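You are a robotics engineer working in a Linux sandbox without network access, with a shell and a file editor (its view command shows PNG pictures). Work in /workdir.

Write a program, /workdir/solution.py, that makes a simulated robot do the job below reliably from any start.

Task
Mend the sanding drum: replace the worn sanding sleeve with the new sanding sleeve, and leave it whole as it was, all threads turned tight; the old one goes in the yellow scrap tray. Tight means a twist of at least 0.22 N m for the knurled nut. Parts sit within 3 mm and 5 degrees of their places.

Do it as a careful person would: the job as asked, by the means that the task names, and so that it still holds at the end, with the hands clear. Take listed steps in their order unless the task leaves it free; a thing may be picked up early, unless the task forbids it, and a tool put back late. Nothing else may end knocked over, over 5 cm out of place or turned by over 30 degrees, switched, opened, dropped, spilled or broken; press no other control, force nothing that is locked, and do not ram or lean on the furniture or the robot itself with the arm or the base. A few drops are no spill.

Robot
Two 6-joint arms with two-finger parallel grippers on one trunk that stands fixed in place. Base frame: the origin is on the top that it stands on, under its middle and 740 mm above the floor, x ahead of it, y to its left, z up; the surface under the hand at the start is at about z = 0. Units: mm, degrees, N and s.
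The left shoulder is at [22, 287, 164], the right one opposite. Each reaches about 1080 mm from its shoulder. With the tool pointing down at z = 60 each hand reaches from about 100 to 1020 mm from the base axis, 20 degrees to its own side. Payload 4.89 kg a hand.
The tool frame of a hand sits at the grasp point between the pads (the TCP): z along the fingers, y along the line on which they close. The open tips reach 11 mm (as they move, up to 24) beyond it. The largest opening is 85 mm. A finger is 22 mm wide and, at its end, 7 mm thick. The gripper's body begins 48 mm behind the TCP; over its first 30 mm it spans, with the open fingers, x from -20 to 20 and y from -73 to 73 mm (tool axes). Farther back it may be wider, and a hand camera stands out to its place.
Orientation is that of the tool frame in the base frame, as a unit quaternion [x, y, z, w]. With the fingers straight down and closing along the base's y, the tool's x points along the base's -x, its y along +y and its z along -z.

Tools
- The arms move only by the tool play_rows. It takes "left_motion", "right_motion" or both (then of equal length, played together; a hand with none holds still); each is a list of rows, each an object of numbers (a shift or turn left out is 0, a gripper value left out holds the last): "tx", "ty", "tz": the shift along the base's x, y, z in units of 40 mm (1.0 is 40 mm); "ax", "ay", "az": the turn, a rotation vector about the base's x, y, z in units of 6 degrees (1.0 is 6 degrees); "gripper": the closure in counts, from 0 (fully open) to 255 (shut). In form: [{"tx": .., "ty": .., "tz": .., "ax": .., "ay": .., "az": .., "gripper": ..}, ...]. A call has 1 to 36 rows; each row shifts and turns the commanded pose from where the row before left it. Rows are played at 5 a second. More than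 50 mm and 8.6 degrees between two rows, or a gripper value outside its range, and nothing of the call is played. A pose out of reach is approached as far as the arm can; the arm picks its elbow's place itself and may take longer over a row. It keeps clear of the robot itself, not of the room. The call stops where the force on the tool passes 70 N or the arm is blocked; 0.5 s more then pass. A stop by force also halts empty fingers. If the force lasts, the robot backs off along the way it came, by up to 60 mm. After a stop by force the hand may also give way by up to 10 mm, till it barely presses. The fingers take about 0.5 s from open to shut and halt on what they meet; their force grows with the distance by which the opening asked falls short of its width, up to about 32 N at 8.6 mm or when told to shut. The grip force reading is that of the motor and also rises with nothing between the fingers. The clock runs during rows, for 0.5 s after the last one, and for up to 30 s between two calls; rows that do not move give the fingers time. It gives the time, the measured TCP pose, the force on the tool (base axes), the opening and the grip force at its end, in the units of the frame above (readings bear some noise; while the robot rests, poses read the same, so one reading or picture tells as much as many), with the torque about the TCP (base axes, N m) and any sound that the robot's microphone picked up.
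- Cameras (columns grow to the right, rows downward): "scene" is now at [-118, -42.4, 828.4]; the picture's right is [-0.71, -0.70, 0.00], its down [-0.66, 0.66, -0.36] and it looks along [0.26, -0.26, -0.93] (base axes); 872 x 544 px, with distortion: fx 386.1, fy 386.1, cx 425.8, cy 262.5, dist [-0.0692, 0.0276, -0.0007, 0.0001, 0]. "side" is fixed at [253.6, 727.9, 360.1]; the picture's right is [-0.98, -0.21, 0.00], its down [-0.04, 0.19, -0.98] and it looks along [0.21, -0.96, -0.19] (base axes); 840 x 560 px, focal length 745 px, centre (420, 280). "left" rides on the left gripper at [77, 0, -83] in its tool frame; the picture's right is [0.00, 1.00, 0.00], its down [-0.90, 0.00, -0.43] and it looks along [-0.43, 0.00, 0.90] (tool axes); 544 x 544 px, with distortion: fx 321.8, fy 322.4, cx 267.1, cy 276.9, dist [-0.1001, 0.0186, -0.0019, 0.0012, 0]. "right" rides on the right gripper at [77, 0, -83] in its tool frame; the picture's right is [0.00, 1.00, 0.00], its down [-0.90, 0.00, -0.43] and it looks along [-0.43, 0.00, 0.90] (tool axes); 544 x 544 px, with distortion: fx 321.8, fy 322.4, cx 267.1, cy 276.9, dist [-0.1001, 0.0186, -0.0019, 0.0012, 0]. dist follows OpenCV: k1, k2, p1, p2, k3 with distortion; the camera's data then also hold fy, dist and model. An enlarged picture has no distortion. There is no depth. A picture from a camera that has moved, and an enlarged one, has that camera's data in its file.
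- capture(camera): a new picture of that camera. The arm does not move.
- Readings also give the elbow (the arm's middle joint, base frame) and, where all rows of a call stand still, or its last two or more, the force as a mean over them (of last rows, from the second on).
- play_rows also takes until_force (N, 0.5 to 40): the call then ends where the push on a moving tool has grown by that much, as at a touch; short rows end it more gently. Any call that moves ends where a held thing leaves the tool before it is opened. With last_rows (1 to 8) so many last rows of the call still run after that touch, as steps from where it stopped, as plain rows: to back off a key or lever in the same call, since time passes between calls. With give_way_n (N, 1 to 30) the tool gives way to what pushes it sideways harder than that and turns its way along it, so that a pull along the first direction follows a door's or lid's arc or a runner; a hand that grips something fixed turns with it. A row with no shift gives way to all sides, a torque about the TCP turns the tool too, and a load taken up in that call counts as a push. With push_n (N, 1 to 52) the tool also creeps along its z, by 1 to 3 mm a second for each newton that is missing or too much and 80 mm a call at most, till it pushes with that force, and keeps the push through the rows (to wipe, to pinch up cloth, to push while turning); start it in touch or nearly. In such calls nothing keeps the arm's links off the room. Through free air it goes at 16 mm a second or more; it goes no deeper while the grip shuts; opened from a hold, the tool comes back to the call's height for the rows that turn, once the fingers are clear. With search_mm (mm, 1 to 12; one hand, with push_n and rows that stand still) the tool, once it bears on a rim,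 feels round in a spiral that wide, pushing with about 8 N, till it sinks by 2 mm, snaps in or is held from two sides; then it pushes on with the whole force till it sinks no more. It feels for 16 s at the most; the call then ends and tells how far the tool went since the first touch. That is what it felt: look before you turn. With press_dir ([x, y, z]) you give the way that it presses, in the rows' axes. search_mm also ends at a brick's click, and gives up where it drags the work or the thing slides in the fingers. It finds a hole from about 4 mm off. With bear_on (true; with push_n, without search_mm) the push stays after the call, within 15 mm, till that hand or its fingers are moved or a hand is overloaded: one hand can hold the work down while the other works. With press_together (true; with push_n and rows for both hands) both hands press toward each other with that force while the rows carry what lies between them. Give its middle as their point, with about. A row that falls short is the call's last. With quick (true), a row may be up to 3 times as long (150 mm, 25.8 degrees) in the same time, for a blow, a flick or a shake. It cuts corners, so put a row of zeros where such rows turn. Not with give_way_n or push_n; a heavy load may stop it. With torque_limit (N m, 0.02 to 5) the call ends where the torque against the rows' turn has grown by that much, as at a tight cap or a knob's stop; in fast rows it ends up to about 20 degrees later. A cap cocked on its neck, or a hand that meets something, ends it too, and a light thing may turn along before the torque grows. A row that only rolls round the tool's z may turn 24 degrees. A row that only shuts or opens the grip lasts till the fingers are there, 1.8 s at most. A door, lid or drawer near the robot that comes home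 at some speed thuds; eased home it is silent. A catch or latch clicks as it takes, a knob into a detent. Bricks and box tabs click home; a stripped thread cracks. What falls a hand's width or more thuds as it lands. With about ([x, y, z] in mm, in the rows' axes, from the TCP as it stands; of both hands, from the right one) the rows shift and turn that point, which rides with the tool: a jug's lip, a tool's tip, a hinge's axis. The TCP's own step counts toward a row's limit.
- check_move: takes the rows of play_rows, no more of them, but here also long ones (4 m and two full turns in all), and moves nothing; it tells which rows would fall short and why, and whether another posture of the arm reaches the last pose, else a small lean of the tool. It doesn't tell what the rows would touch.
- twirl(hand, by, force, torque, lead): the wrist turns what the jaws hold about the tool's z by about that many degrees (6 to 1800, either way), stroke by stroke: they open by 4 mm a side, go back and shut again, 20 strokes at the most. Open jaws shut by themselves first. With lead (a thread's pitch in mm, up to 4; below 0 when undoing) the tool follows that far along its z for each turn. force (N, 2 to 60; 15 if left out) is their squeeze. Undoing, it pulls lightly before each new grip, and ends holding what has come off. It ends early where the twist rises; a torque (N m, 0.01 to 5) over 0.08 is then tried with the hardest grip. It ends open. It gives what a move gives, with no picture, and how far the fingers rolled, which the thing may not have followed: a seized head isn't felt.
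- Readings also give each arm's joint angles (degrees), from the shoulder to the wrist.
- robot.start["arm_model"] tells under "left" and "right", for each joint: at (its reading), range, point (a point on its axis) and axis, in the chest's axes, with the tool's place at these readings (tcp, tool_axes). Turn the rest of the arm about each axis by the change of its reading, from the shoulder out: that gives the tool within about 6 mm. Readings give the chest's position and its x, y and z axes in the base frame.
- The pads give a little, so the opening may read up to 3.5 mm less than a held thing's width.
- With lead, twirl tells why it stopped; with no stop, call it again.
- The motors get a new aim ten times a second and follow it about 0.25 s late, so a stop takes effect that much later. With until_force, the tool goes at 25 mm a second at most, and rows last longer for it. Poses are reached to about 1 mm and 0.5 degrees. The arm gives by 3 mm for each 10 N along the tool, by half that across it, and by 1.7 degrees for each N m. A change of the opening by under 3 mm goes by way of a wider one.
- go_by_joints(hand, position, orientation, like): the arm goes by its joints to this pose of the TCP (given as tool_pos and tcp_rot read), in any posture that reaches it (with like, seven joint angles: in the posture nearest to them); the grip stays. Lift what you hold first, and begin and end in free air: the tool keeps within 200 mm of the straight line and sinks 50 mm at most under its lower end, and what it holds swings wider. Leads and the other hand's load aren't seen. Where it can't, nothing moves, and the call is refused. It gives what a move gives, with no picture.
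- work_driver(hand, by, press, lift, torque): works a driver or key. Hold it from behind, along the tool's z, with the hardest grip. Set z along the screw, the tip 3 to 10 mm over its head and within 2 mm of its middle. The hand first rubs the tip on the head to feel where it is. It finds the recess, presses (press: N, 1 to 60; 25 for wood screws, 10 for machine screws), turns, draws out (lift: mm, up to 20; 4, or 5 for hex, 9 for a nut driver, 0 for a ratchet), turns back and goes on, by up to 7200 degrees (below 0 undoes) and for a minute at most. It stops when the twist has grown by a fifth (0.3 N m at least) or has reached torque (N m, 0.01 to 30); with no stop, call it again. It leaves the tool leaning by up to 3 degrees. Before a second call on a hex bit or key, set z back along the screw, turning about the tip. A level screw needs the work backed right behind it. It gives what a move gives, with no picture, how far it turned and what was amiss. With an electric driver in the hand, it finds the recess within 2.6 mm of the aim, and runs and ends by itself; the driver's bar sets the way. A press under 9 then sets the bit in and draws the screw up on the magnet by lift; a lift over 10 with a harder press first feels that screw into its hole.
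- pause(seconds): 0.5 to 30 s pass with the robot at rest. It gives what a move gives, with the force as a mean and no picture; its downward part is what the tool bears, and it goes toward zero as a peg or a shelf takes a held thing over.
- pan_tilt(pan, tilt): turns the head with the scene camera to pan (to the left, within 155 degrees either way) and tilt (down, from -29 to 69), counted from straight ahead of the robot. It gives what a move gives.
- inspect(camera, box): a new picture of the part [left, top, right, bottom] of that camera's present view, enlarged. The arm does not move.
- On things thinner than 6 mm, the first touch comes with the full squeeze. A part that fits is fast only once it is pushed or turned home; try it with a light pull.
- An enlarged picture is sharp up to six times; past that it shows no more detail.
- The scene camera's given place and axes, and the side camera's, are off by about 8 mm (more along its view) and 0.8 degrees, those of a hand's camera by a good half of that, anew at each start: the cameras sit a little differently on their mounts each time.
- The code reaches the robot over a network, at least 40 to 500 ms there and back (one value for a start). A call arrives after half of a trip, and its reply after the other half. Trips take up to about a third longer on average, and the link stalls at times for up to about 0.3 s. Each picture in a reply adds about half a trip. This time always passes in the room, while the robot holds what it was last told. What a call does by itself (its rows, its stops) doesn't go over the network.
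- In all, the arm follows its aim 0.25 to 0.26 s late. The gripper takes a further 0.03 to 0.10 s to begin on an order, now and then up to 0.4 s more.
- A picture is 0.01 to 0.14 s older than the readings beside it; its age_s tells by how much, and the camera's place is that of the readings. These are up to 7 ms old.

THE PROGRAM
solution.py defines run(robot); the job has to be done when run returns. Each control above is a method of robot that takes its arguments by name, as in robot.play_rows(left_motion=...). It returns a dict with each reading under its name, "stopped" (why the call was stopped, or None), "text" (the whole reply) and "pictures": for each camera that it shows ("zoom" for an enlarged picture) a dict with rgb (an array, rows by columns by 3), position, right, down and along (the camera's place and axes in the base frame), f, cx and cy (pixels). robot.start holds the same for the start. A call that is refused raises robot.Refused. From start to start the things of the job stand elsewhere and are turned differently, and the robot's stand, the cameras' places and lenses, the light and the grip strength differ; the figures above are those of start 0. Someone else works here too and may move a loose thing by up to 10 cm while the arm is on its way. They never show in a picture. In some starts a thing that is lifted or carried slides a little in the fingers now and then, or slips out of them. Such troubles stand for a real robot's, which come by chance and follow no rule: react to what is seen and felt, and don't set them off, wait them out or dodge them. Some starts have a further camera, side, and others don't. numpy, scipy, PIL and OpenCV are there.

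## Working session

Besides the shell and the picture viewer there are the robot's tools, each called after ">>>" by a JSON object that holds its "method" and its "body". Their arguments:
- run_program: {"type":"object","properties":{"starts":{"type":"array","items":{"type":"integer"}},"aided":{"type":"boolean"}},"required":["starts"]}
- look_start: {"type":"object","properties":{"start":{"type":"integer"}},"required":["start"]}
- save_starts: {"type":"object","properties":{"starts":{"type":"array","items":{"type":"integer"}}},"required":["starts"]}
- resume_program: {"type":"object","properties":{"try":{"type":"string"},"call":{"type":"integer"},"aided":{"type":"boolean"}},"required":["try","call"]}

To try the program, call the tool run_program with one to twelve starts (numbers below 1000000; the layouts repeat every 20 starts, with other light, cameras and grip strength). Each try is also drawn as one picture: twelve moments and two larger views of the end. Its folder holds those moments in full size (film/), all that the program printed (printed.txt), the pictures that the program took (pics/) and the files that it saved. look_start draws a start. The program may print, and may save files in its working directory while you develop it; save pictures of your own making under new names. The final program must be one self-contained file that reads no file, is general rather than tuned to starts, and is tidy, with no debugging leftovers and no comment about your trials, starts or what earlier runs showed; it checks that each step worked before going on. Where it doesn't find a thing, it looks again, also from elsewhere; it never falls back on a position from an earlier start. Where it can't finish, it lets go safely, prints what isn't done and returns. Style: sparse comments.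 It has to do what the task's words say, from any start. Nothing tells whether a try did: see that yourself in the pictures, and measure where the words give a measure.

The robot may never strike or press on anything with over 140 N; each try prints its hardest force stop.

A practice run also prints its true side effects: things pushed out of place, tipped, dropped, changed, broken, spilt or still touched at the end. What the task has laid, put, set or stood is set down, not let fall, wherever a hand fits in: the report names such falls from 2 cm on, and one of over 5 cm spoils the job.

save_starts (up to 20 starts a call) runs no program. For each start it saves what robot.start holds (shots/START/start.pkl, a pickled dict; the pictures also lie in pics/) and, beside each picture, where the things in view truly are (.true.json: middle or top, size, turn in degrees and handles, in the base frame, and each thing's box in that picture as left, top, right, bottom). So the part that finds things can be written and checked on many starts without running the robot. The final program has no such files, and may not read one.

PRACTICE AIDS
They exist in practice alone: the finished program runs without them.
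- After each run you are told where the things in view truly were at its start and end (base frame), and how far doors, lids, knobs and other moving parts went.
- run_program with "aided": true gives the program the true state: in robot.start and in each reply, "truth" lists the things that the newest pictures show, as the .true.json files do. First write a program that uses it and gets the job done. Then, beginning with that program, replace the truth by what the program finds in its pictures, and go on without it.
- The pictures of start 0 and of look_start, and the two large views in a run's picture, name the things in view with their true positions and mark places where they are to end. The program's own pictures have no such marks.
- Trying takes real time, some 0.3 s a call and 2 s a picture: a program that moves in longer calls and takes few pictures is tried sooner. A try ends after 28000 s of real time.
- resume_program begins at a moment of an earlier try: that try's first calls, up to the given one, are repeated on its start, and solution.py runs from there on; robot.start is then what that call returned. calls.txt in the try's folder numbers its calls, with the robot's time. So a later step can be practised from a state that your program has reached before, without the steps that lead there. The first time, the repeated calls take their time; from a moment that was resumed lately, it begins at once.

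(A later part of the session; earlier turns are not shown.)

>>> {"method": "run_program", "body": {"starts": [60,61,63,64,67,69,70,71], "aided": true}}

```text
start 60: the program ran to its end; ended at 412 s after 170 calls; force stops 0; side effects: drum sleeve worn was dropped, not set down; picture: runs/023_start60/film.png
truly, at the start (base frame, mm): new sanding sleeve middle [213.0, -61.0, 25.0], turned 165.0 degrees; pressure plate middle [250.0, 32.0, 97.0], turned -90.0 degrees; guide disc middle [250.0, 32.0, 107.0], turned -90.0 degrees; knurled nut middle [250.0, 32.0, 122.0], turned -90.0 degrees; worn sanding sleeve middle [250.0, 32.0, 67.0], turned -90.0 degrees; drum scrap top [270.0, -268.0, 4.0], turned -90.0 degrees; leaflet middle [441.0, -12.0, 133.0], turned -91.0 degrees
truly, at the end (base frame, mm): rubber drum middle [250.0, 32.0, 67.0], turned -90.0 degrees; new sanding sleeve middle [209.0, -63.0, 25.0], turned 165.0 degrees; pressure plate middle [269.0, -130.0, 5.0], turned -150.0 degrees; guide disc middle [280.0, 160.0, 6.0], turned -90.0 degrees; knurled nut middle [201.0, 160.0, 9.0], turned -57.0 degrees; worn sanding sleeve middle [317.0, -61.0, 27.0], turned 164.0 degrees; drum scrap top [270.0, -268.0, 4.0], turned -90.0 degrees; leaflet middle [441.0, -12.0, 133.0], turned -91.0 degrees; yellow scrap tray middle [270.0, -268.0, 15.0], turned -90.0 degrees
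#106 t=249.8 TROUBLE scrap forced slip
#133 t=318.0 TROUBLE scrap the fingers cannot get at the worn sleeve
#144 t=346.9 TROUBLE scrap the fingers cannot get at the worn sleeve
#155 t=374.1 TROUBLE scrap the fingers cannot get at the worn sleeve
#166 t=402.3 TROUBLE scrap the fingers cannot get at the worn sleeve
Stopped: the fingers cannot get at the worn sleeve. Not done: put the worn sleeve in the tray, put on the new sleeve, put on the pressure plate, put on the guide disc, put on the knurled nut, tighten the nut, take the hand away.
t 412.2 calls 170

start 61: the program ran to its end; ended at 720 s after 314 calls; force stops 0; side effects: drum sleeve worn was dropped, not set down; picture: runs/023_start61/film.png
truly, at the start (base frame, mm): new sanding sleeve middle [351.0, -24.0, 25.0], turned 33.0 degrees; pressure plate middle [350.0, 82.0, 97.0], turned -90.0 degrees; guide disc middle [350.0, 82.0, 107.0], turned -90.0 degrees; knurled nut middle [350.0, 82.0, 122.0], turned -90.0 degrees; worn sanding sleeve middle [350.0, 82.0, 67.0], turned -90.0 degrees; drum scrap top [370.0, -218.0, 4.0], turned -90.0 degrees; leaflet middle [570.0, 149.0, 133.0], turned -85.0 degrees; yellow scrap tray middle [370.0, -218.0, 15.0], turned -90.0 degrees
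truly, at the end (base frame, mm): new sanding sleeve middle [349.0, 82.0, 67.0], turned 80.0 degrees; pressure plate middle [350.0, 82.0, 96.0], turned -121.0 degrees; guide disc middle [350.0, 82.0, 107.0], turned -138.0 degrees; knurled nut middle [350.0, 82.0, 122.0], turned 58.0 degrees; worn sanding sleeve middle [371.0, -218.0, 29.0], turned -95.0 degrees; drum scrap top [370.0, -218.0, 4.0], turned -90.0 degrees; leaflet middle [570.0, 149.0, 133.0], turned -85.0 degrees; yellow scrap tray middle [370.0, -218.0, 15.0], turned -90.0 degrees
#51 t=135.0 TROUBLE take_off forced slip
#90 t=239.2 TROUBLE take_off forced slip
#135 t=333.7 TROUBLE take_off forced slip
#166 t=394.0 TROUBLE scrap forced slip
The new sleeve is on the drum, the nut is tight and the worn sleeve is in the tray.
t 719.5 calls 314

start 63: the program ran to its end; ended at 469 s after 401 calls; force stops 0; side effects: none; picture: runs/023_start63/film.png
truly, at the start (base frame, mm): new sanding sleeve middle [418.0, -66.0, 25.0], turned 157.0 degrees; pressure plate middle [350.0, 32.0, 97.0], turned -90.0 degrees; guide disc middle [350.0, 32.0, 107.0], turned -90.0 degrees; knurled nut middle [350.0, 32.0, 122.0], turned -90.0 degrees; worn sanding sleeve middle [350.0, 32.0, 67.0], turned -90.0 degrees; drum scrap top [332.0, -208.0, 4.0], turned 122.0 degrees; leaflet middle [591.0, 79.0, 133.0], turned -92.0 degrees; yellow scrap tray middle [332.0, -208.0, 15.0], turned 122.0 degrees
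truly, at the end (base frame, mm): new sanding sleeve middle [418.0, -66.0, 25.0], turned 157.0 degrees; pressure plate middle [350.0, 32.0, 97.0], turned -90.0 degrees; guide disc middle [134.0, 287.0, 6.0], turned 170.0 degrees; knurled nut middle [213.0, 10.0, 9.0], turned -103.0 degrees; worn sanding sleeve middle [350.0, 32.0, 67.0], turned -90.0 degrees; drum scrap top [332.0, -208.0, 4.0], turned 122.0 degrees
#53 t=133.8 TROUBLE take_off forced slip
#99 t=234.2 TROUBLE take_off forced slip
#181 t=282.9 TROUBLE take_off the fingers cannot get at the guide disc
#253 t=333.5 TROUBLE take_off the fingers cannot get at the guide disc
#325 t=382.9 TROUBLE take_off the fingers cannot get at the guide disc
#397 t=434.1 TROUBLE take_off the fingers cannot get at the guide disc
Stopped: the fingers cannot get at the guide disc. Not done: take off the guide disc, take off the pressure plate, put the worn sleeve in the tray, put on the new sleeve, put on the pressure plate, put on the guide disc, put on the knurled nut, tighten the nut, take the hand away.
t 469.2 calls 401

start 64: the program ran to its end; ended at 919 s after 504 calls; force stops 0; side effects: none; picture: runs/023_start64/film.png
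truly, at the start (base frame, mm): new sanding sleeve middle [241.0, -184.0, 25.0], turned 172.0 degrees; pressure plate middle [350.0, -18.0, 97.0], turned -90.0 degrees; guide disc middle [350.0, -18.0, 107.0], turned -90.0 degrees; knurled nut middle [350.0, -18.0, 122.0], turned -90.0 degrees; worn sanding sleeve middle [350.0, -18.0, 67.0], turned -90.0 degrees; drum scrap top [370.0, -318.0, 4.0], turned -90.0 degrees; leaflet middle [578.0, 50.0, 133.0], turned -88.0 degrees; yellow scrap tray middle [370.0, -318.0, 15.0], turned -90.0 degrees
truly, at the end (base frame, mm): new sanding sleeve middle [350.0, -18.0, 67.0], turned 171.0 degrees; pressure plate middle [350.0, -18.0, 96.0], turned -104.0 degrees; guide disc middle [350.0, -18.0, 107.0], turned -104.0 degrees; knurled nut middle [350.0, -18.0, 122.0], turned -165.0 degrees; worn sanding sleeve middle [371.0, -320.0, 29.0], turned -112.0 degrees; drum scrap top [370.0, -318.0, 4.0], turned -90.0 degrees; leaflet middle [578.0, 50.0, 133.0], turned -88.0 degrees; yellow scrap tray middle [370.0, -318.0, 15.0], turned -90.0 degrees
#51 t=119.3 TROUBLE take_off forced slip
#190 t=387.4 TROUBLE take_off forced slip
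#239 t=465.4 TROUBLE scrap forced slip
#397 t=697.8 TROUBLE put_on the part slipped out of the fingers
The new sleeve is on the drum, the nut is tight and the worn sleeve is in the tray.
t 919.0 calls 504

start 67: the program ran to its end; ended at 647 s after 330 calls; force stops 0; side effects: none; picture: runs/023_start67/film.png
truly, at the start (base frame, mm): new sanding sleeve middle [191.0, -25.0, 25.0], turned -59.0 degrees; pressure plate middle [300.0, 82.0, 97.0], turned -90.0 degrees; guide disc middle [300.0, 82.0, 107.0], turned -90.0 degrees; knurled nut middle [300.0, 82.0, 122.0], turned -90.0 degrees; worn sanding sleeve middle [300.0, 82.0, 67.0], turned -90.0 degrees; drum scrap top [332.0, -117.0, 4.0], turned 111.0 degrees; leaflet middle [551.0, 97.0, 133.0], turned -89.0 degrees; yellow scrap tray middle [332.0, -117.0, 15.0], turned 111.0 degrees
truly, at the end (base frame, mm): new sanding sleeve middle [300.0, 82.0, 67.0], turned 9.0 degrees; pressure plate middle [300.0, 82.0, 96.0], turned -91.0 degrees; guide disc middle [300.0, 82.0, 107.0], turned -90.0 degrees; knurled nut middle [300.0, 82.0, 122.0], turned 25.0 degrees; worn sanding sleeve middle [331.0, -119.0, 29.0], turned -180.0 degrees; drum scrap top [332.0, -117.0, 4.0], turned 111.0 degrees; leaflet middle [551.0, 97.0, 133.0], turned -89.0 degrees; yellow scrap tray middle [332.0, -117.0, 15.0], turned 111.0 degrees
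#89 t=176.0 TROUBLE take_off forced slip
#119 t=223.7 TROUBLE scrap forced slip
#178 t=331.5 TROUBLE put_on forced slip
The new sleeve is on the drum, the nut is tight and the worn sleeve is in the tray.
t 647.1 calls 330

start 69: the program ran to its end; ended at 781 s after 375 calls; force stops 0; side effects: drum sleeve worn was dropped, not set down; picture: runs/023_start69/film.png
truly, at the start (base frame, mm): new sanding sleeve middle [378.0, 153.0, 25.0], turned 62.0 degrees; pressure plate middle [350.0, 32.0, 97.0], turned -90.0 degrees; guide disc middle [350.0, 32.0, 107.0], turned -90.0 degrees; knurled nut middle [350.0, 32.0, 122.0], turned -90.0 degrees; worn sanding sleeve middle [350.0, 32.0, 67.0], turned -90.0 degrees; drum scrap top [259.0, -161.0, 4.0], turned -108.0 degrees; leaflet middle [592.0, 33.0, 133.0], turned -85.0 degrees
truly, at the end (base frame, mm): new sanding sleeve middle [350.0, 32.0, 67.0], turned -136.0 degrees; pressure plate middle [350.0, 32.0, 96.0], turned -90.0 degrees; guide disc middle [350.0, 32.0, 107.0], turned 98.0 degrees; knurled nut middle [350.0, 32.0, 122.0], turned 66.0 degrees; worn sanding sleeve middle [259.0, -164.0, 29.0], turned -90.0 degrees; drum scrap top [259.0, -161.0, 4.0], turned -108.0 degrees; leaflet middle [592.0, 33.0, 133.0], turned -85.0 degrees; yellow scrap tray middle [259.0, -161.0, 15.0], turned -108.0 degrees
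#51 t=120.2 TROUBLE take_off forced slip
#114 t=270.7 TROUBLE take_off forced slip
#173 t=375.4 TROUBLE scrap forced slip
#222 t=451.2 TROUBLE put_on forced slip
The new sleeve is on the drum, the nut is tight and the worn sleeve is in the tray.
t 780.6 calls 375

start 70: the program ran to its end; ended at 971 s after 494 calls; force stops 0; side effects: drum sleeve worn was dropped, not set down; picture: runs/023_start70/film.png
truly, at the start (base frame, mm): new sanding sleeve middle [290.0, -48.0, 25.0], turned 66.0 degrees; pressure plate middle [300.0, 82.0, 97.0], turned -90.0 degrees; guide disc middle [300.0, 82.0, 107.0], turned -90.0 degrees; knurled nut middle [300.0, 82.0, 122.0], turned -90.0 degrees; worn sanding sleeve middle [300.0, 82.0, 67.0], turned -90.0 degrees; drum scrap top [320.0, -218.0, 4.0], turned -90.0 degrees; leaflet middle [503.0, 177.0, 133.0], turned -89.0 degrees; yellow scrap tray middle [320.0, -218.0, 15.0], turned -90.0 degrees
truly, at the end (base frame, mm): new sanding sleeve middle [300.0, 82.0, 67.0], turned 81.0 degrees; pressure plate middle [300.0, 82.0, 96.0], turned -90.0 degrees; guide disc middle [300.0, 82.0, 107.0], turned -90.0 degrees; knurled nut middle [300.0, 82.0, 122.0], turned -139.0 degrees; worn sanding sleeve middle [318.0, -220.0, 29.0], turned -89.0 degrees; leaflet middle [503.0, 177.0, 133.0], turned -89.0 degrees; yellow scrap tray middle [320.0, -218.0, 15.0], turned -90.0 degrees
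#51 t=121.3 TROUBLE take_off forced slip
#216 t=385.7 TROUBLE scrap forced slip
#257 t=450.7 TROUBLE put_on the new sleeve is not between the fingers
#274 t=475.8 TROUBLE put_on forced slip
The new sleeve is on the drum, the nut is tight and the worn sleeve is in the tray.
t 970.6 calls 494

start 71: the program ran to its end; ended at 619 s after 311 calls; force stops 0; side effects: none; picture: runs/023_start71/film.png
truly, at the start (base frame, mm): new sanding sleeve middle [185.0, 50.0, 25.0], turned -125.0 degrees; pressure plate middle [300.0, 82.0, 97.0], turned -90.0 degrees; guide disc middle [300.0, 82.0, 107.0], turned -90.0 degrees; knurled nut middle [300.0, 82.0, 122.0], turned -90.0 degrees; worn sanding sleeve middle [300.0, 82.0, 67.0], turned -90.0 degrees; drum scrap top [320.0, -218.0, 4.0], turned -90.0 degrees; leaflet middle [541.0, 114.0, 133.0], turned -96.0 degrees; yellow scrap tray middle [320.0, -218.0, 15.0], turned -90.0 degrees
truly, at the end (base frame, mm): new sanding sleeve middle [299.0, 82.0, 67.0], turned 63.0 degrees; pressure plate middle [300.0, 82.0, 96.0], turned -90.0 degrees; guide disc middle [300.0, 82.0, 107.0], turned -83.0 degrees; knurled nut middle [300.0, 82.0, 122.0], turned 25.0 degrees; worn sanding sleeve middle [320.0, -220.0, 29.0], turned -95.0 degrees; leaflet middle [541.0, 114.0, 133.0], turned -96.0 degrees; yellow scrap tray middle [320.0, -218.0, 15.0], turned -90.0 degrees
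#52 t=123.8 TROUBLE take_off the part slipped out of the fingers
#139 t=261.3 TROUBLE put_on forced slip
#160 t=294.3 TROUBLE put_on the new sleeve is not between the fingers
The new sleeve is on the drum, the nut is tight and the worn sleeve is in the tray.
t 618.9 calls 311
```

```bash
cd /workdir && for s in 60 61 63 64 67 69 70 71; do echo "== $s"; grep -h "^DROP\|^RESCUED\|^pose\|^way\|^check\|left the tool" runs/023_start$s/log.txt | grep -v "every row" | cut -c1-150 | uniq -c -w 24 | sed 's/^ *1 //; s/\.00//g; s/left hand would fall short//' | head -24; done; for s in 61 69 70; do awk '/^STEP put the worn/,/^STEP put on the new/' runs/023_start$s/log.txt | grep "^PIC" | grep -o "worn=[^ ]*" | tail -6 | tr '\n' ' '; echo; done
```

```text
== 60
DROP worn sleeve [255.10 -52.30 230.70] axis [249.74 32.14]
pose worn sleeve 0.19 [260.78 -51.50 30.42] [0.98 0.06 0.17]
pose worn sleeve 0.54 [205.61 -63.85 26.44] [0.09 0 1]
pose worn sleeve 0.65 [316.67 -61.89 28] [0.27 0.96 -0.01]
pose worn sleeve 0.64 [316.43 -61.76 28.44] [0.26 0.97 -0]
      2 pose worn sleeve 0.63 [316.78 -61.69 28.29] [0.27 0.96 0]
== 61
DROP knurled nut [219.50 120 87.70] axis [349.66 82.24]
pose knurled nut 0.08 [203.18 126.40 16.41] [-0.98 -0.11 -0.19]
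pose knurled nut 0.73 [208.71 13.17 9.21] [-0.02 0.04 1]
RESCUED knurled nut [208.71 13.17 0] [[209 14 9] 0]
DROP guide disc [309.80 155.20 171.90] axis [349.66 82.24]
pose guide disc 0.74 [312.85 158.66 10.88] [0.01 0.13 0.99]
way [[312.58 161.76 25.13] -85 -15 7.64] 8.12
pose guide disc 0.70 [301.52 240.23 6.63] [-0.04 0.03 1]
RESCUED guide disc [301.52 240.23 0] [[302 241 6] 180]
DROP pressure plate [228.60 115.50 170.70] axis [349.66 82.24]
pose pressure plate 0.71 [255.96 107.34 5.21] [-0.02 0.02 1]
RESCUED pressure plate [255.96 107.34 0] [[256 107 5] 0]
DROP worn sleeve [373.30 -219.80 330.70] axis [349.66 82.24]
pose worn sleeve 0.55 [372.02 -205.40 29.29] [0.01 -0.01 1]
RESCUED worn sleeve [372.02 -205.40 4] [[372 -206 29] 0]
== 63
DROP knurled nut [250.40 -22 170.20] axis [349.96 32.31]
pose knurled nut 0.71 [280.65 -7.54 8.73] [-0.04 0.10 0.99]
way [[275.59 -7.09 25.68] -5 -25 2.80] 12.50
pose knurled nut 0.72 [213.72 9.93 7.57] [-0.01 0.03 1]
RESCUED knurled nut [213.72 9.93 0] [[213 10 9] 0]
DROP guide disc [330.80 69.40 172.10] axis [349.96 32.31]
pose guide disc 0.22 [314.06 51.54 26.61] [-1 0.07 0.05]
pose guide disc 0.71 [134.37 287.23 5.38] [0.02 -0.05 1]
     61 check : row 2, 3, 4, 5 (row 2: the arm would meet the robot's body; short by 50.0 mm and 0.0 degrees; no clear posture reach
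pose guide disc 0.72 [134.41 287.27 5.65] [0.03 -0.05 1]
     61 check : row 2, 3, 4, 5 (row 2: the arm would meet the robot's body; short by 50.0 mm and 0.0 degrees; no clear posture reach
pose guide disc 0.71 [134.32 287.34 5.25] [0.02 -0.04 1]
     61 check : row 2, 3, 4, 5 (row 2: the arm would meet the robot's body; short by 50.0 mm and 0.0 degrees; no clear posture reach
pose guide disc 0.72 [134.28 287.15 5.55] [0.04 -0.03 1]
     61 check : row 2, 3, 4, 5 (row 2: the arm would meet the robot's body; short by 50.0 mm and 0.0 degrees; no clear posture reach
== 64
DROP knurled nut [369.90 -106.10 172.60] axis [350.04 -17.70]
pose knurled nut 0.18 [349.66 -102.63 22.41] [1 -0.07 -0.04]
pose knurled nut 0.61 [368.07 -199.15 9.40] [-0.03 -0.05 -1]
way [[368.07 -204.22 25.68] 90 -25 85] 19.89
pose knurled nut 0.53 [419.79 -128.30 16] [0.70 0.71 -0.01]
way [[419.79 -128.30 28] 45 0 0] 27.24
pose knurled nut 0.51 [427.35 -187.99 17.35] [0.70 0.72 -0.01]
way [[427.35 -187.99 29.35] 45 0 0] 26.79
pose knurled nut 0.55 [361.83 -139.63 16.68] [0.87 -0.49 0.04]
way [[363.72 -140.51 28.50] -205 -10 70] 30.95
     29 check : row 6 (row 6: the arm would meet the robot's body; short by 150.0 mm and 2.0 degrees; no clear posture reaches the l
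pose knurled nut 0.74 [227.01 -64.84 9.22] [0.03 -0.01 1]
RESCUED knurled nut [227.01 -64.84 0] [[227 -65 9] 0]
DROP guide disc [280.70 109.80 127.10] axis [350.04 -17.70]
pose guide disc 0.76 [285.50 120.76 6.61] [-0.04 0.01 1]
RESCUED guide disc [285.50 120.76 0] [[286 121 6] 0]
DROP worn sleeve [359.50 -118.80 247.90] axis [350.04 -17.70]
pose worn sleeve 0.22 [361.60 -117.70 28.12] [-0.10 0.99 0.02]
pose worn sleeve 0.56 [239.18 -186.17 26.33] [0.07 0.06 1]
pose worn sleeve 0.17 [279.09 117.79 26.85] [-0.17 -0.04 0.99]
pose worn sleeve 0.57 [238.48 -185.40 25.06] [0.09 0.04 1]
pose worn sleeve 0.61 [364.06 -151.66 27.48] [-0.04 1 0]
way [[364.06 -153.74 39.30] 90 -10 70] 31.89
     42 check : row 5, 6 (row 5: joint 3 at its end (1 is at the shoulder); short by 2.0 mm and 12.0 degrees; no clear posture reach
== 67
DROP pressure plate [161.20 110.30 101.70] axis [300.03 81.94]
pose pressure plate 0.67 [162.13 108.51 3.50] [0.01 0 1]
RESCUED pressure plate [162.13 108.51 0] [[162 109 5] 0]
DROP worn sleeve [320.70 -46.50 279.70] axis [300.03 81.94]
pose worn sleeve 0.54 [312.97 -9.48 25.93] [0.03 0.11 0.99]
way [[312.97 -9.48 37.93] 90 0 -6.21] 11.93
pose worn sleeve 0.50 [203.24 -152.42 24.55] [0.06 0.03 1]
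RESCUED worn sleeve [203.24 -152.42 0] [[205 -151 25] 0]
DROP new sleeve [299.40 81.80 191.20] axis [300.03 81.94]
pose new sleeve 0.20 [297.09 103.94 40.85] [0.24 -0.42 0.87]
pose new sleeve 0.70 [204.65 86.25 26.93] [0.62 0.79 -0.01]
way [[203.31 84.65 38.74] 50 -10 70] 8.14
pose new sleeve 0.60 [181.54 2.04 25.73] [-0.01 -0 1]
RESCUED new sleeve [181.54 2.04 0] [[181 3 25] 0]
== 69
DROP knurled nut [262.20 58.10 172.70] axis [349.78 32.24]
pose knurled nut 0.09 [253.30 75.92 18.31] [-0.97 -0.12 -0.22]
pose knurled nut 0.31 [394.04 159.71 25.61] [-0.87 -0.48 0.12]
pose knurled nut 0.51 [296.08 -9.50 16.77] [-0.29 -0.95 -0.05]
way [[295.01 -13.47 28.05] 75 -20 70] -2
pose knurled nut 0.75 [219.39 -16.86 8.59] [-0.08 0.04 1]
RESCUED knurled nut [219.39 -16.86 0] [[219 -17 9] 0]
DROP guide disc [384.10 -42 170.50] axis [349.78 32.24]
pose guide disc 0.28 [350.83 -20.67 39.39] [0.10 0.99 -0.07]
pose guide disc 0.78 [359.27 -92.25 6.23] [-0.05 -0.01 1]
RESCUED guide disc [359.27 -92.25 0] [[359 -92 6] 180]
DROP worn sleeve [253.20 -157.80 329.50] axis [349.78 32.24]
pose worn sleeve 0.56 [245.33 -140.02 27.40] [0.03 0.06 1]
RESCUED worn sleeve [245.33 -140.02 4] [[247 -138 29] 0]
DROP new sleeve [360.90 71.20 191.60] axis [349.78 32.24]
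pose new sleeve 0.16 [349.58 57.88 32.72] [1 0.01 0.03]
pose new sleeve 0.77 [374.59 155.15 26.82] [0.14 0.99 0.02]
way [[374.96 157.20 38.64] -100 -10 70] 48.24
pose new sleeve 0.59 [339.22 233.20 22.61] [-0 -0 1]
RESCUED new sleeve [339.22 233.20 0] [[339 233 25] 0]
== 70
DROP knurled nut [215.70 4.60 173.30] axis [299.85 81.93]
pose knurled nut 0.19 [186.31 19.04 19.61] [-0.97 0.21 0.14]
pose knurled nut 0.64 [171.27 21.77 9.92] [0.04 -0.03 -1]
way [[172.15 16.78 25.68] 100 -25 85] 25.09
pose knurled nut 0.47 [191.68 -35.08 17.99] [0.27 0.96 0.01]
way [[192.22 -33.07 29.81] -105 -10 70] 15.22
     49 check : row 5, 6 (row 5: the arm would meet the other arm; short by 0.0 mm and 10.0 degrees; no clear posture reaches the la
pose knurled nut 0.73 [206.94 -127.33 8.92] [0.02 -0.01 1]
RESCUED knurled nut [206.94 -127.33 0] [[207 -127 9] 0]
DROP worn sleeve [319.60 -221.40 286.70] axis [299.85 81.93]
pose worn sleeve 0.56 [319.12 -223.04 29.81] [0.01 0 1]
RESCUED worn sleeve [319.12 -223.04 4] [[319 -223 29] 0]
DROP new sleeve [301.20 80.50 190.10] axis [299.85 81.93]
pose new sleeve 0.22 [291.28 111.32 30.90] [0.97 -0 -0.26]
pose new sleeve 0.18 [286.82 225.94 22.95] [0.01 -0.01 1]
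pose new sleeve 0.12 [200.20 181.13 28.17] [-0.23 -0.02 0.97]
pose new sleeve 0.44 [313.23 -217.70 28.15] [0.19 -0.13 0.97]
pose new sleeve 0.47 [315.03 -218.18 27.53] [0.12 -0.08 0.99]
pose new sleeve 0.19 [292.63 225.20 26.07] [-0.13 -0.01 0.99]
pose new sleeve 0.11 [201.50 182.92 30.75] [-0.25 -0.14 0.96]
pose new sleeve 0.43 [312.68 -222.13 28.31] [0.23 0.06 0.97]
pose new sleeve 0.45 [313.36 -218.70 27.77] [0.18 -0.06 0.98]
pose new sleeve 0.17 [292.22 222.80 26.36] [-0.04 0.05 1]
pose new sleeve 0.66 [53.86 -89.39 27.89] [-0.42 0.91 0.02]
== 71
  #52 play_ left_mo=18 until_f=3 t=123.8 p=269.0 -50.9 45.2 e=-0.0 -0.2 0.1 F=0.1 0.8 -0.1 Mz=-0.01 w=0.0 ff=22.9 stopped in row 13 (left hand): the h
pose knurled nut 0.71 [270.39 -49.80 7.28] [0 0.02 1]
RESCUED knurled nut [270.39 -49.80 0] [[270 -49 9] 0]
DROP new sleeve [185.10 49.60 118.70] axis [299.66 81.84]
pose new sleeve 0.60 [184.72 49.17 23.74] [-0 -0.02 1]
RESCUED new sleeve [184.72 49.17 0] [[184 50 25] 0]
pose new sleeve 0.09 [210.53 63.55 43.06] [0.88 -0 0.47]
pose new sleeve 0.65 [113.56 -20.49 24.28] [0.01 -0.01 1]
way [[118.55 -21.37 35.16] -190 -25 0.89] 9.99
pose new sleeve 0.60 [195.15 -14.81 22.72] [0.01 0 1]
RESCUED new sleeve [195.15 -14.81 0] [[195 -15 25] 0]
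worn=[372,-206,29]/-90/0 worn=[372,-206,29]/-90/0 worn=[374,-216,307]/-95/0 worn=[371,-218,29]/-95/0 worn=[371,-218,29]/-95/0 worn=[371,-218,29]/-95/0 
worn=[247,-138,29]/-90/0 worn=[247,-138,29]/-90/0 worn=[254,-161,306]/-75/0 worn=[259,-164,30]/-90/0 worn=[259,-164,29]/-90/0 worn=[259,-164,29]/-90/0 
worn=[319,-223,29]/-89/0 worn=[319,-223,29]/-89/0 worn=[319,-221,306]/-89/0 worn=[318,-220,29]/-89/0 worn=[318,-220,29]/-89/0 worn=[318,-220,29]/-89/0 
```

```bash
cd /workdir; ls; wc -l src/*.py; cat build.py; cat exp.py
```

```text
build.py
devlib.py
drops.py
exp.py
kin.py
lib.py
mont.py
pics
runs
shots
solution.py
src
src_before_rescue
src_right_backup
start0
t_cal.py
t_cal2.py
t_col.py
t_elb.py
t_flip.py
t_hold.py
t_off.py
t_over.py
t_park.py
t_pose.py
t_pose2.py
t_prof.py
t_rad.py
t_spots.py
t_top.py
t_wide.py
v
   82 src/dev.py
  137 src/hand.py
   48 src/head.py
  547 src/job.py
   80 src/pose.py
  158 src/scene.py
  114 src/vis.py
 1166 total
import sys,re
parts=['head','vis','pose','scene','hand','job']
src='\n\n\n'.join(open(f'/workdir/src/{p}.py').read().strip('\n') for p in parts)+'\n'
mode=sys.argv[1] if len(sys.argv)>1 else 'dev'
if mode=='final':
    src=''.join(l for l in src.splitlines(True) if not l.rstrip().endswith('# dev'))
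else:
    for extra in sys.argv[2:]:
        src+='\n\n'+open(extra).read()
    src+='\n\n'+open('/workdir/src/dev.py').read()
compile(src,'solution.py','exec')
open('/workdir/solution.py','w').write(src)
print(mode,len(src.splitlines()),'lines')
TN = {NUT.name: "knurled nut", DISC.name: "guide disc", PLATE.name: "pressure plate", WORN.name: "worn sanding sleeve", NEW.name: "new sanding sleeve"}
def true_of(part):
    t = next((t for t in _STATE["truth"] or [] if t["name"] == TN[part.name]), None)
    return t and (t["centre"], t["tilt"])
_play, _rescue = Hand.play, Job.rescue
_X = dict(rng=None, n=0, step=None)
def play(self, rows, **options):
    job = _STATE.get("job")
    if _X["rng"] is None:
        _X["rng"] = np.random.default_rng(int(abs(self.robot.start["left_tool_pos"][0]) * 1000 + abs(self.robot.start["left_tool_pos"][1]) * 10))
    rng = _X["rng"]
    moving = [i for i, r in enumerate(rows) if abs(r["tx"]) + abs(r["ty"]) + abs(r["tz"]) > 0.2]
    if job and job.held and not options and len(moving) > 2 and _X["step"] != _STATE["step"] and _X["n"] < 4 and rng.random() < (0.75 if job.held in SLEEVES else 0.4):
        _X["n"] += 1; _X["step"] = _STATE["step"]
        k = int(rng.choice(moving))
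        _play(self, rows[:k] + [dict(rows[k], gripper=row(width=2 * job.held.radius + 8)["gripper"])] + rows[k + 1:k + 2])
        self.sync()
        note("DROP", job.held.name, self.pos, "axis", job.axis)
        raise Trouble("forced slip")
    return _play(self, rows, **options)
def rescue(self, part):
    _rescue(self, part)
    note("RESCUED", part.name, self.places[part], true_of(part))
Hand.play, Job.rescue = play, rescue
```

```bash
cd /workdir; cat src/head.py src/vis.py
```

```text
"""Replace the worn sleeve of the sanding drum, with the left hand and its camera."""
from collections import namedtuple
from copy import copy
from itertools import groupby, product

import cv2
import numpy as np
from scipy.optimize import least_squares
from scipy.spatial.transform import Rotation as Rot

DOWN = Rot.from_quat([0, 1, 0, 0])

# seat: height of the underside on the drum; hold: height of the TCP over the underside;
# rings: round edges seen from above, as (radius, depth below the top, weight)
Part = namedtuple("Part", "name radius height seat hold rings")
SLEEVE_RINGS = ((26.9, 0, 1.0), (25.0, 0, 1.0))
NUT = Part("knurled nut", 17.0, 18.0, 113.0, 27.0, ((16.7, 0, 1.0), (5.5, 0, 0.7)))
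DISC = Part("guide disc", 27.0, 12.0, 101.0, 22.5, ((26.55, 0, 1.0), (5.1, 0, 0.4)))
PLATE = Part("pressure plate", 26.5, 9.0, 92.0, 21.8, ((26.0, 0, 1.0), (5.0, 0, 0.4)))
WORN = Part("worn sleeve", 27.5, 49.0, 42.0, 48.0, SLEEVE_RINGS)
NEW = Part("new sleeve", 27.5, 49.0, 42.0, 48.0, SLEEVE_RINGS)
SLEEVES = (WORN, NEW)
COLLAR_RADIUS, COLLAR_HEIGHT = 9.5, 6.0

STACK_RINGS = NUT.rings + ((26.55, 18, 1.0),)
STACK_TOP = NUT.seat + NUT.height
SPINDLE_TOP = 129.0
THREAD_START = 122.0
RUBBER_TOP = 92.0
BASE_TOP = 8.0
TRAY_FLOOR = 4.0
LEAFLET_LEAN = np.radians(22)

PITCH = 1.5
STROKE = 330.0
TORQUES = (0.4, 0.4, 0.3, 0.3)
SLEEVE_SQUEEZE = 9.0
HOVER = 60.0
CLEAR = 172.0
TRIES = 5
LEAST_SCORE = 0.25
TILTS = range(-25, 61, 5)
LEFT_BASE, RIGHT_BASE = (60, 420), (60, -420)
LOOKOUTS = ((310, -60, 400), (330, 130, 400), (310, -220, 380), (420, 0, 420), (220, -30, 400))


class Trouble(Exception):
    """A step did not work."""
class View:
    """One picture, with the camera's mounting error taken out."""

    def __init__(self, pic, mount=np.zeros(6)):
        self.pic = pic
        self.rgb = np.ascontiguousarray(pic["rgb"], np.float32)
        axes = np.array([pic["right"], pic["down"], pic["along"]], float).T
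        self.origin = np.array(pic["position"], float) + axes @ mount[:3]
        self.axes = axes @ Rot.from_rotvec(np.radians(mount[3:])).as_matrix()
        self.focal = np.array([pic["f"], pic.get("fy", pic["f"])], float)
        self.middle = np.array([pic["cx"], pic["cy"]], float)
        self.dist = np.array(pic.get("dist", np.zeros(5)), float)

    def project(self, points):
        c = (np.asarray(points, float) - self.origin) @ self.axes
        depth = np.maximum(c[..., 2], 1e-3)
        x, y = c[..., 0] / depth, c[..., 1] / depth
        r2 = np.minimum(x * x + y * y, 2.0)
        k1, k2, p1, p2, k3 = self.dist
        gain = 1 + r2 * (k1 + r2 * (k2 + r2 * k3))
        u = x * gain + 2 * p1 * x * y + p2 * (r2 + 2 * x * x)
        v = y * gain + 2 * p2 * x * y + p1 * (r2 + 2 * y * y)
        return np.stack([u, v], -1) * self.focal + self.middle

    def on_plane(self, pixels, z):
        """Where the rays through these pixels meet the level plane z."""
        k = np.array([[self.focal[0], 0, self.middle[0]], [0, self.focal[1], self.middle[1]], [0, 0, 1]])
        flat = cv2.undistortPoints(np.asarray(pixels, float).reshape(-1, 1, 2), k, self.dist)[:, 0]
        rays = np.c_[flat, np.ones(len(flat))] @ self.axes.T
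        return self.origin[:2] + rays[:, :2] * ((z - self.origin[2]) / rays[:, 2:])

    def sample(self, points):
        uv = self.project(points).astype(np.float32)
        uv = np.clip(uv, -10, 10000).reshape((-1, 1, 2) if uv.ndim == 2 else uv.shape)
        height, width = self.rgb.shape[:2]
        seen = (uv[..., 0] > 1) & (uv[..., 0] < width - 2) & (uv[..., 1] > 1) & (uv[..., 1] < height - 2)
        colour = cv2.remap(self.rgb, uv, None, cv2.INTER_LINEAR, borderMode=cv2.BORDER_REPLICATE)
        return colour.reshape(*points.shape[:-1], 3), seen.reshape(points.shape[:-1])

    def pixel_size(self, point):
        return float((np.asarray(point) - self.origin) @ self.axes[:, 2] / self.focal[0])


def level_grid(centre, z, half, step):
    ticks = np.arange(-int(half / step), int(half / step) + 1) * step
    x, y = np.meshgrid(centre[0] + ticks, centre[1] + ticks, indexing="ij")
    return np.stack([x, y, np.full_like(x, z)], -1)


def circle(centre, z, radius, count=72):
    a = np.linspace(0, 2 * np.pi, count, endpoint=False)
    return np.c_[centre[0] + radius * np.cos(a), centre[1] + radius * np.sin(a), np.full(count, z)]


def edge_field(colour):
    """At each edge, the square of its unit normal as a complex number (rows + i columns); elsewhere near 0."""
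    colour = cv2.GaussianBlur(np.log(colour + 25), (0, 0), 0.9)
    slope = cv2.Sobel(colour, cv2.CV_32F, 0, 1, scale=1 / 8) + 1j * cv2.Sobel(colour, cv2.CV_32F, 1, 0, scale=1 / 8)
    power = (np.abs(slope) ** 2).mean(2)
    return (slope ** 2).mean(2) / (power + 0.012 ** 2) * np.sqrt(power / (cv2.dilate(power, np.ones((5, 5))) + 1e-9))


def ring_scores(view, rings, z, centre, reach, step):
    """For each place near the centre: how well edges there follow the rings (radius, depth below z, weight)."""
    total = 0
    for radius, depth, weight in rings:
        margin = int(radius / step) + 4
        grid = level_grid(centre, z - depth, (int(reach / step) + margin + 0.5) * step, step)
        colour, seen = view.sample(grid)
        field = edge_field(colour) * seen
        x, y = np.mgrid[-margin:margin + 1, -margin:margin + 1]
        band = np.exp(-0.5 * ((np.hypot(x, y) - radius / step) / 0.7) ** 2)
        angle = 2 * np.arctan2(y, x)
        score = cv2.filter2D(field.real.copy(), -1, band * np.cos(angle) / band.sum())
        score += cv2.filter2D(field.imag.copy(), -1, band * np.sin(angle) / band.sum())
        total = total + weight * score[margin:-margin, margin:-margin]
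    return total / sum(ring[2] for ring in rings), grid[margin:-margin, margin:-margin, :2]


def ring_peaks(view, rings, z, centre, reach, step=None, count=1):
    step = step or max(view.pixel_size([*centre, z]), 0.25, reach / 200)
    score, grid = ring_scores(view, rings, z, centre, reach, step)
    peaks = np.argwhere((score == cv2.dilate(score, np.ones((9, 9))))[1:-1, 1:-1]) + 1
    found = []
    for i, j in sorted(peaks, key=lambda p: -score[p[0], p[1]])[:count]:
        lines = (score[i - 1:i + 2, j], score[i, j - 1:j + 2])
        shift = [0.5 * (c - a) / max(2 * b - a - c, 1e-9) for a, b, c in lines]
        found.append((grid[i, j] + step * np.array(shift), float(score[i, j])))
    return found


def ring_height(view, rings, xy, heights):
    """The height at which the rings fit best at this place, and their score there."""
    scores = [ring_scores(view, rings, z, xy, 0.9, 0.4)[0].max() for z in heights]
    return float(heights[np.argmax(scores)]), float(max(scores))


def fit_mount(views, axis):
    """The camera's mounting error and the spindle's place that suit all views of the drum, and whether they agree."""
    mount, level = np.zeros(6), STACK_TOP - 6
    for reach in (28, 14, 6, 3):
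        marks = []
        for pic in (view.pic for view in views):
            view = View(pic, mount)
            marks += [(pic, view.project([*xy, level])) for xy, _ in ring_peaks(view, STACK_RINGS, STACK_TOP, axis, reach)]

        def misses(x):
            off = [View(pic, x[:6]).on_plane(pixel, level)[0] - x[6:] for pic, pixel in marks]
            return np.r_[np.ravel(off) / 0.15, x[:3] / 3, x[3:6] / 0.4]

        fit = least_squares(misses, np.r_[mount, axis], loss="soft_l1", f_scale=4)
        mount, axis = fit.x[:6], fit.x[6:]
    note("mount", mount, "axis", axis, "misses", fit.fun[:-6] * 0.15)  # dev
    return mount, axis, len(marks) == len(views) and np.abs(fit.fun[:-6]).max() < 10
```

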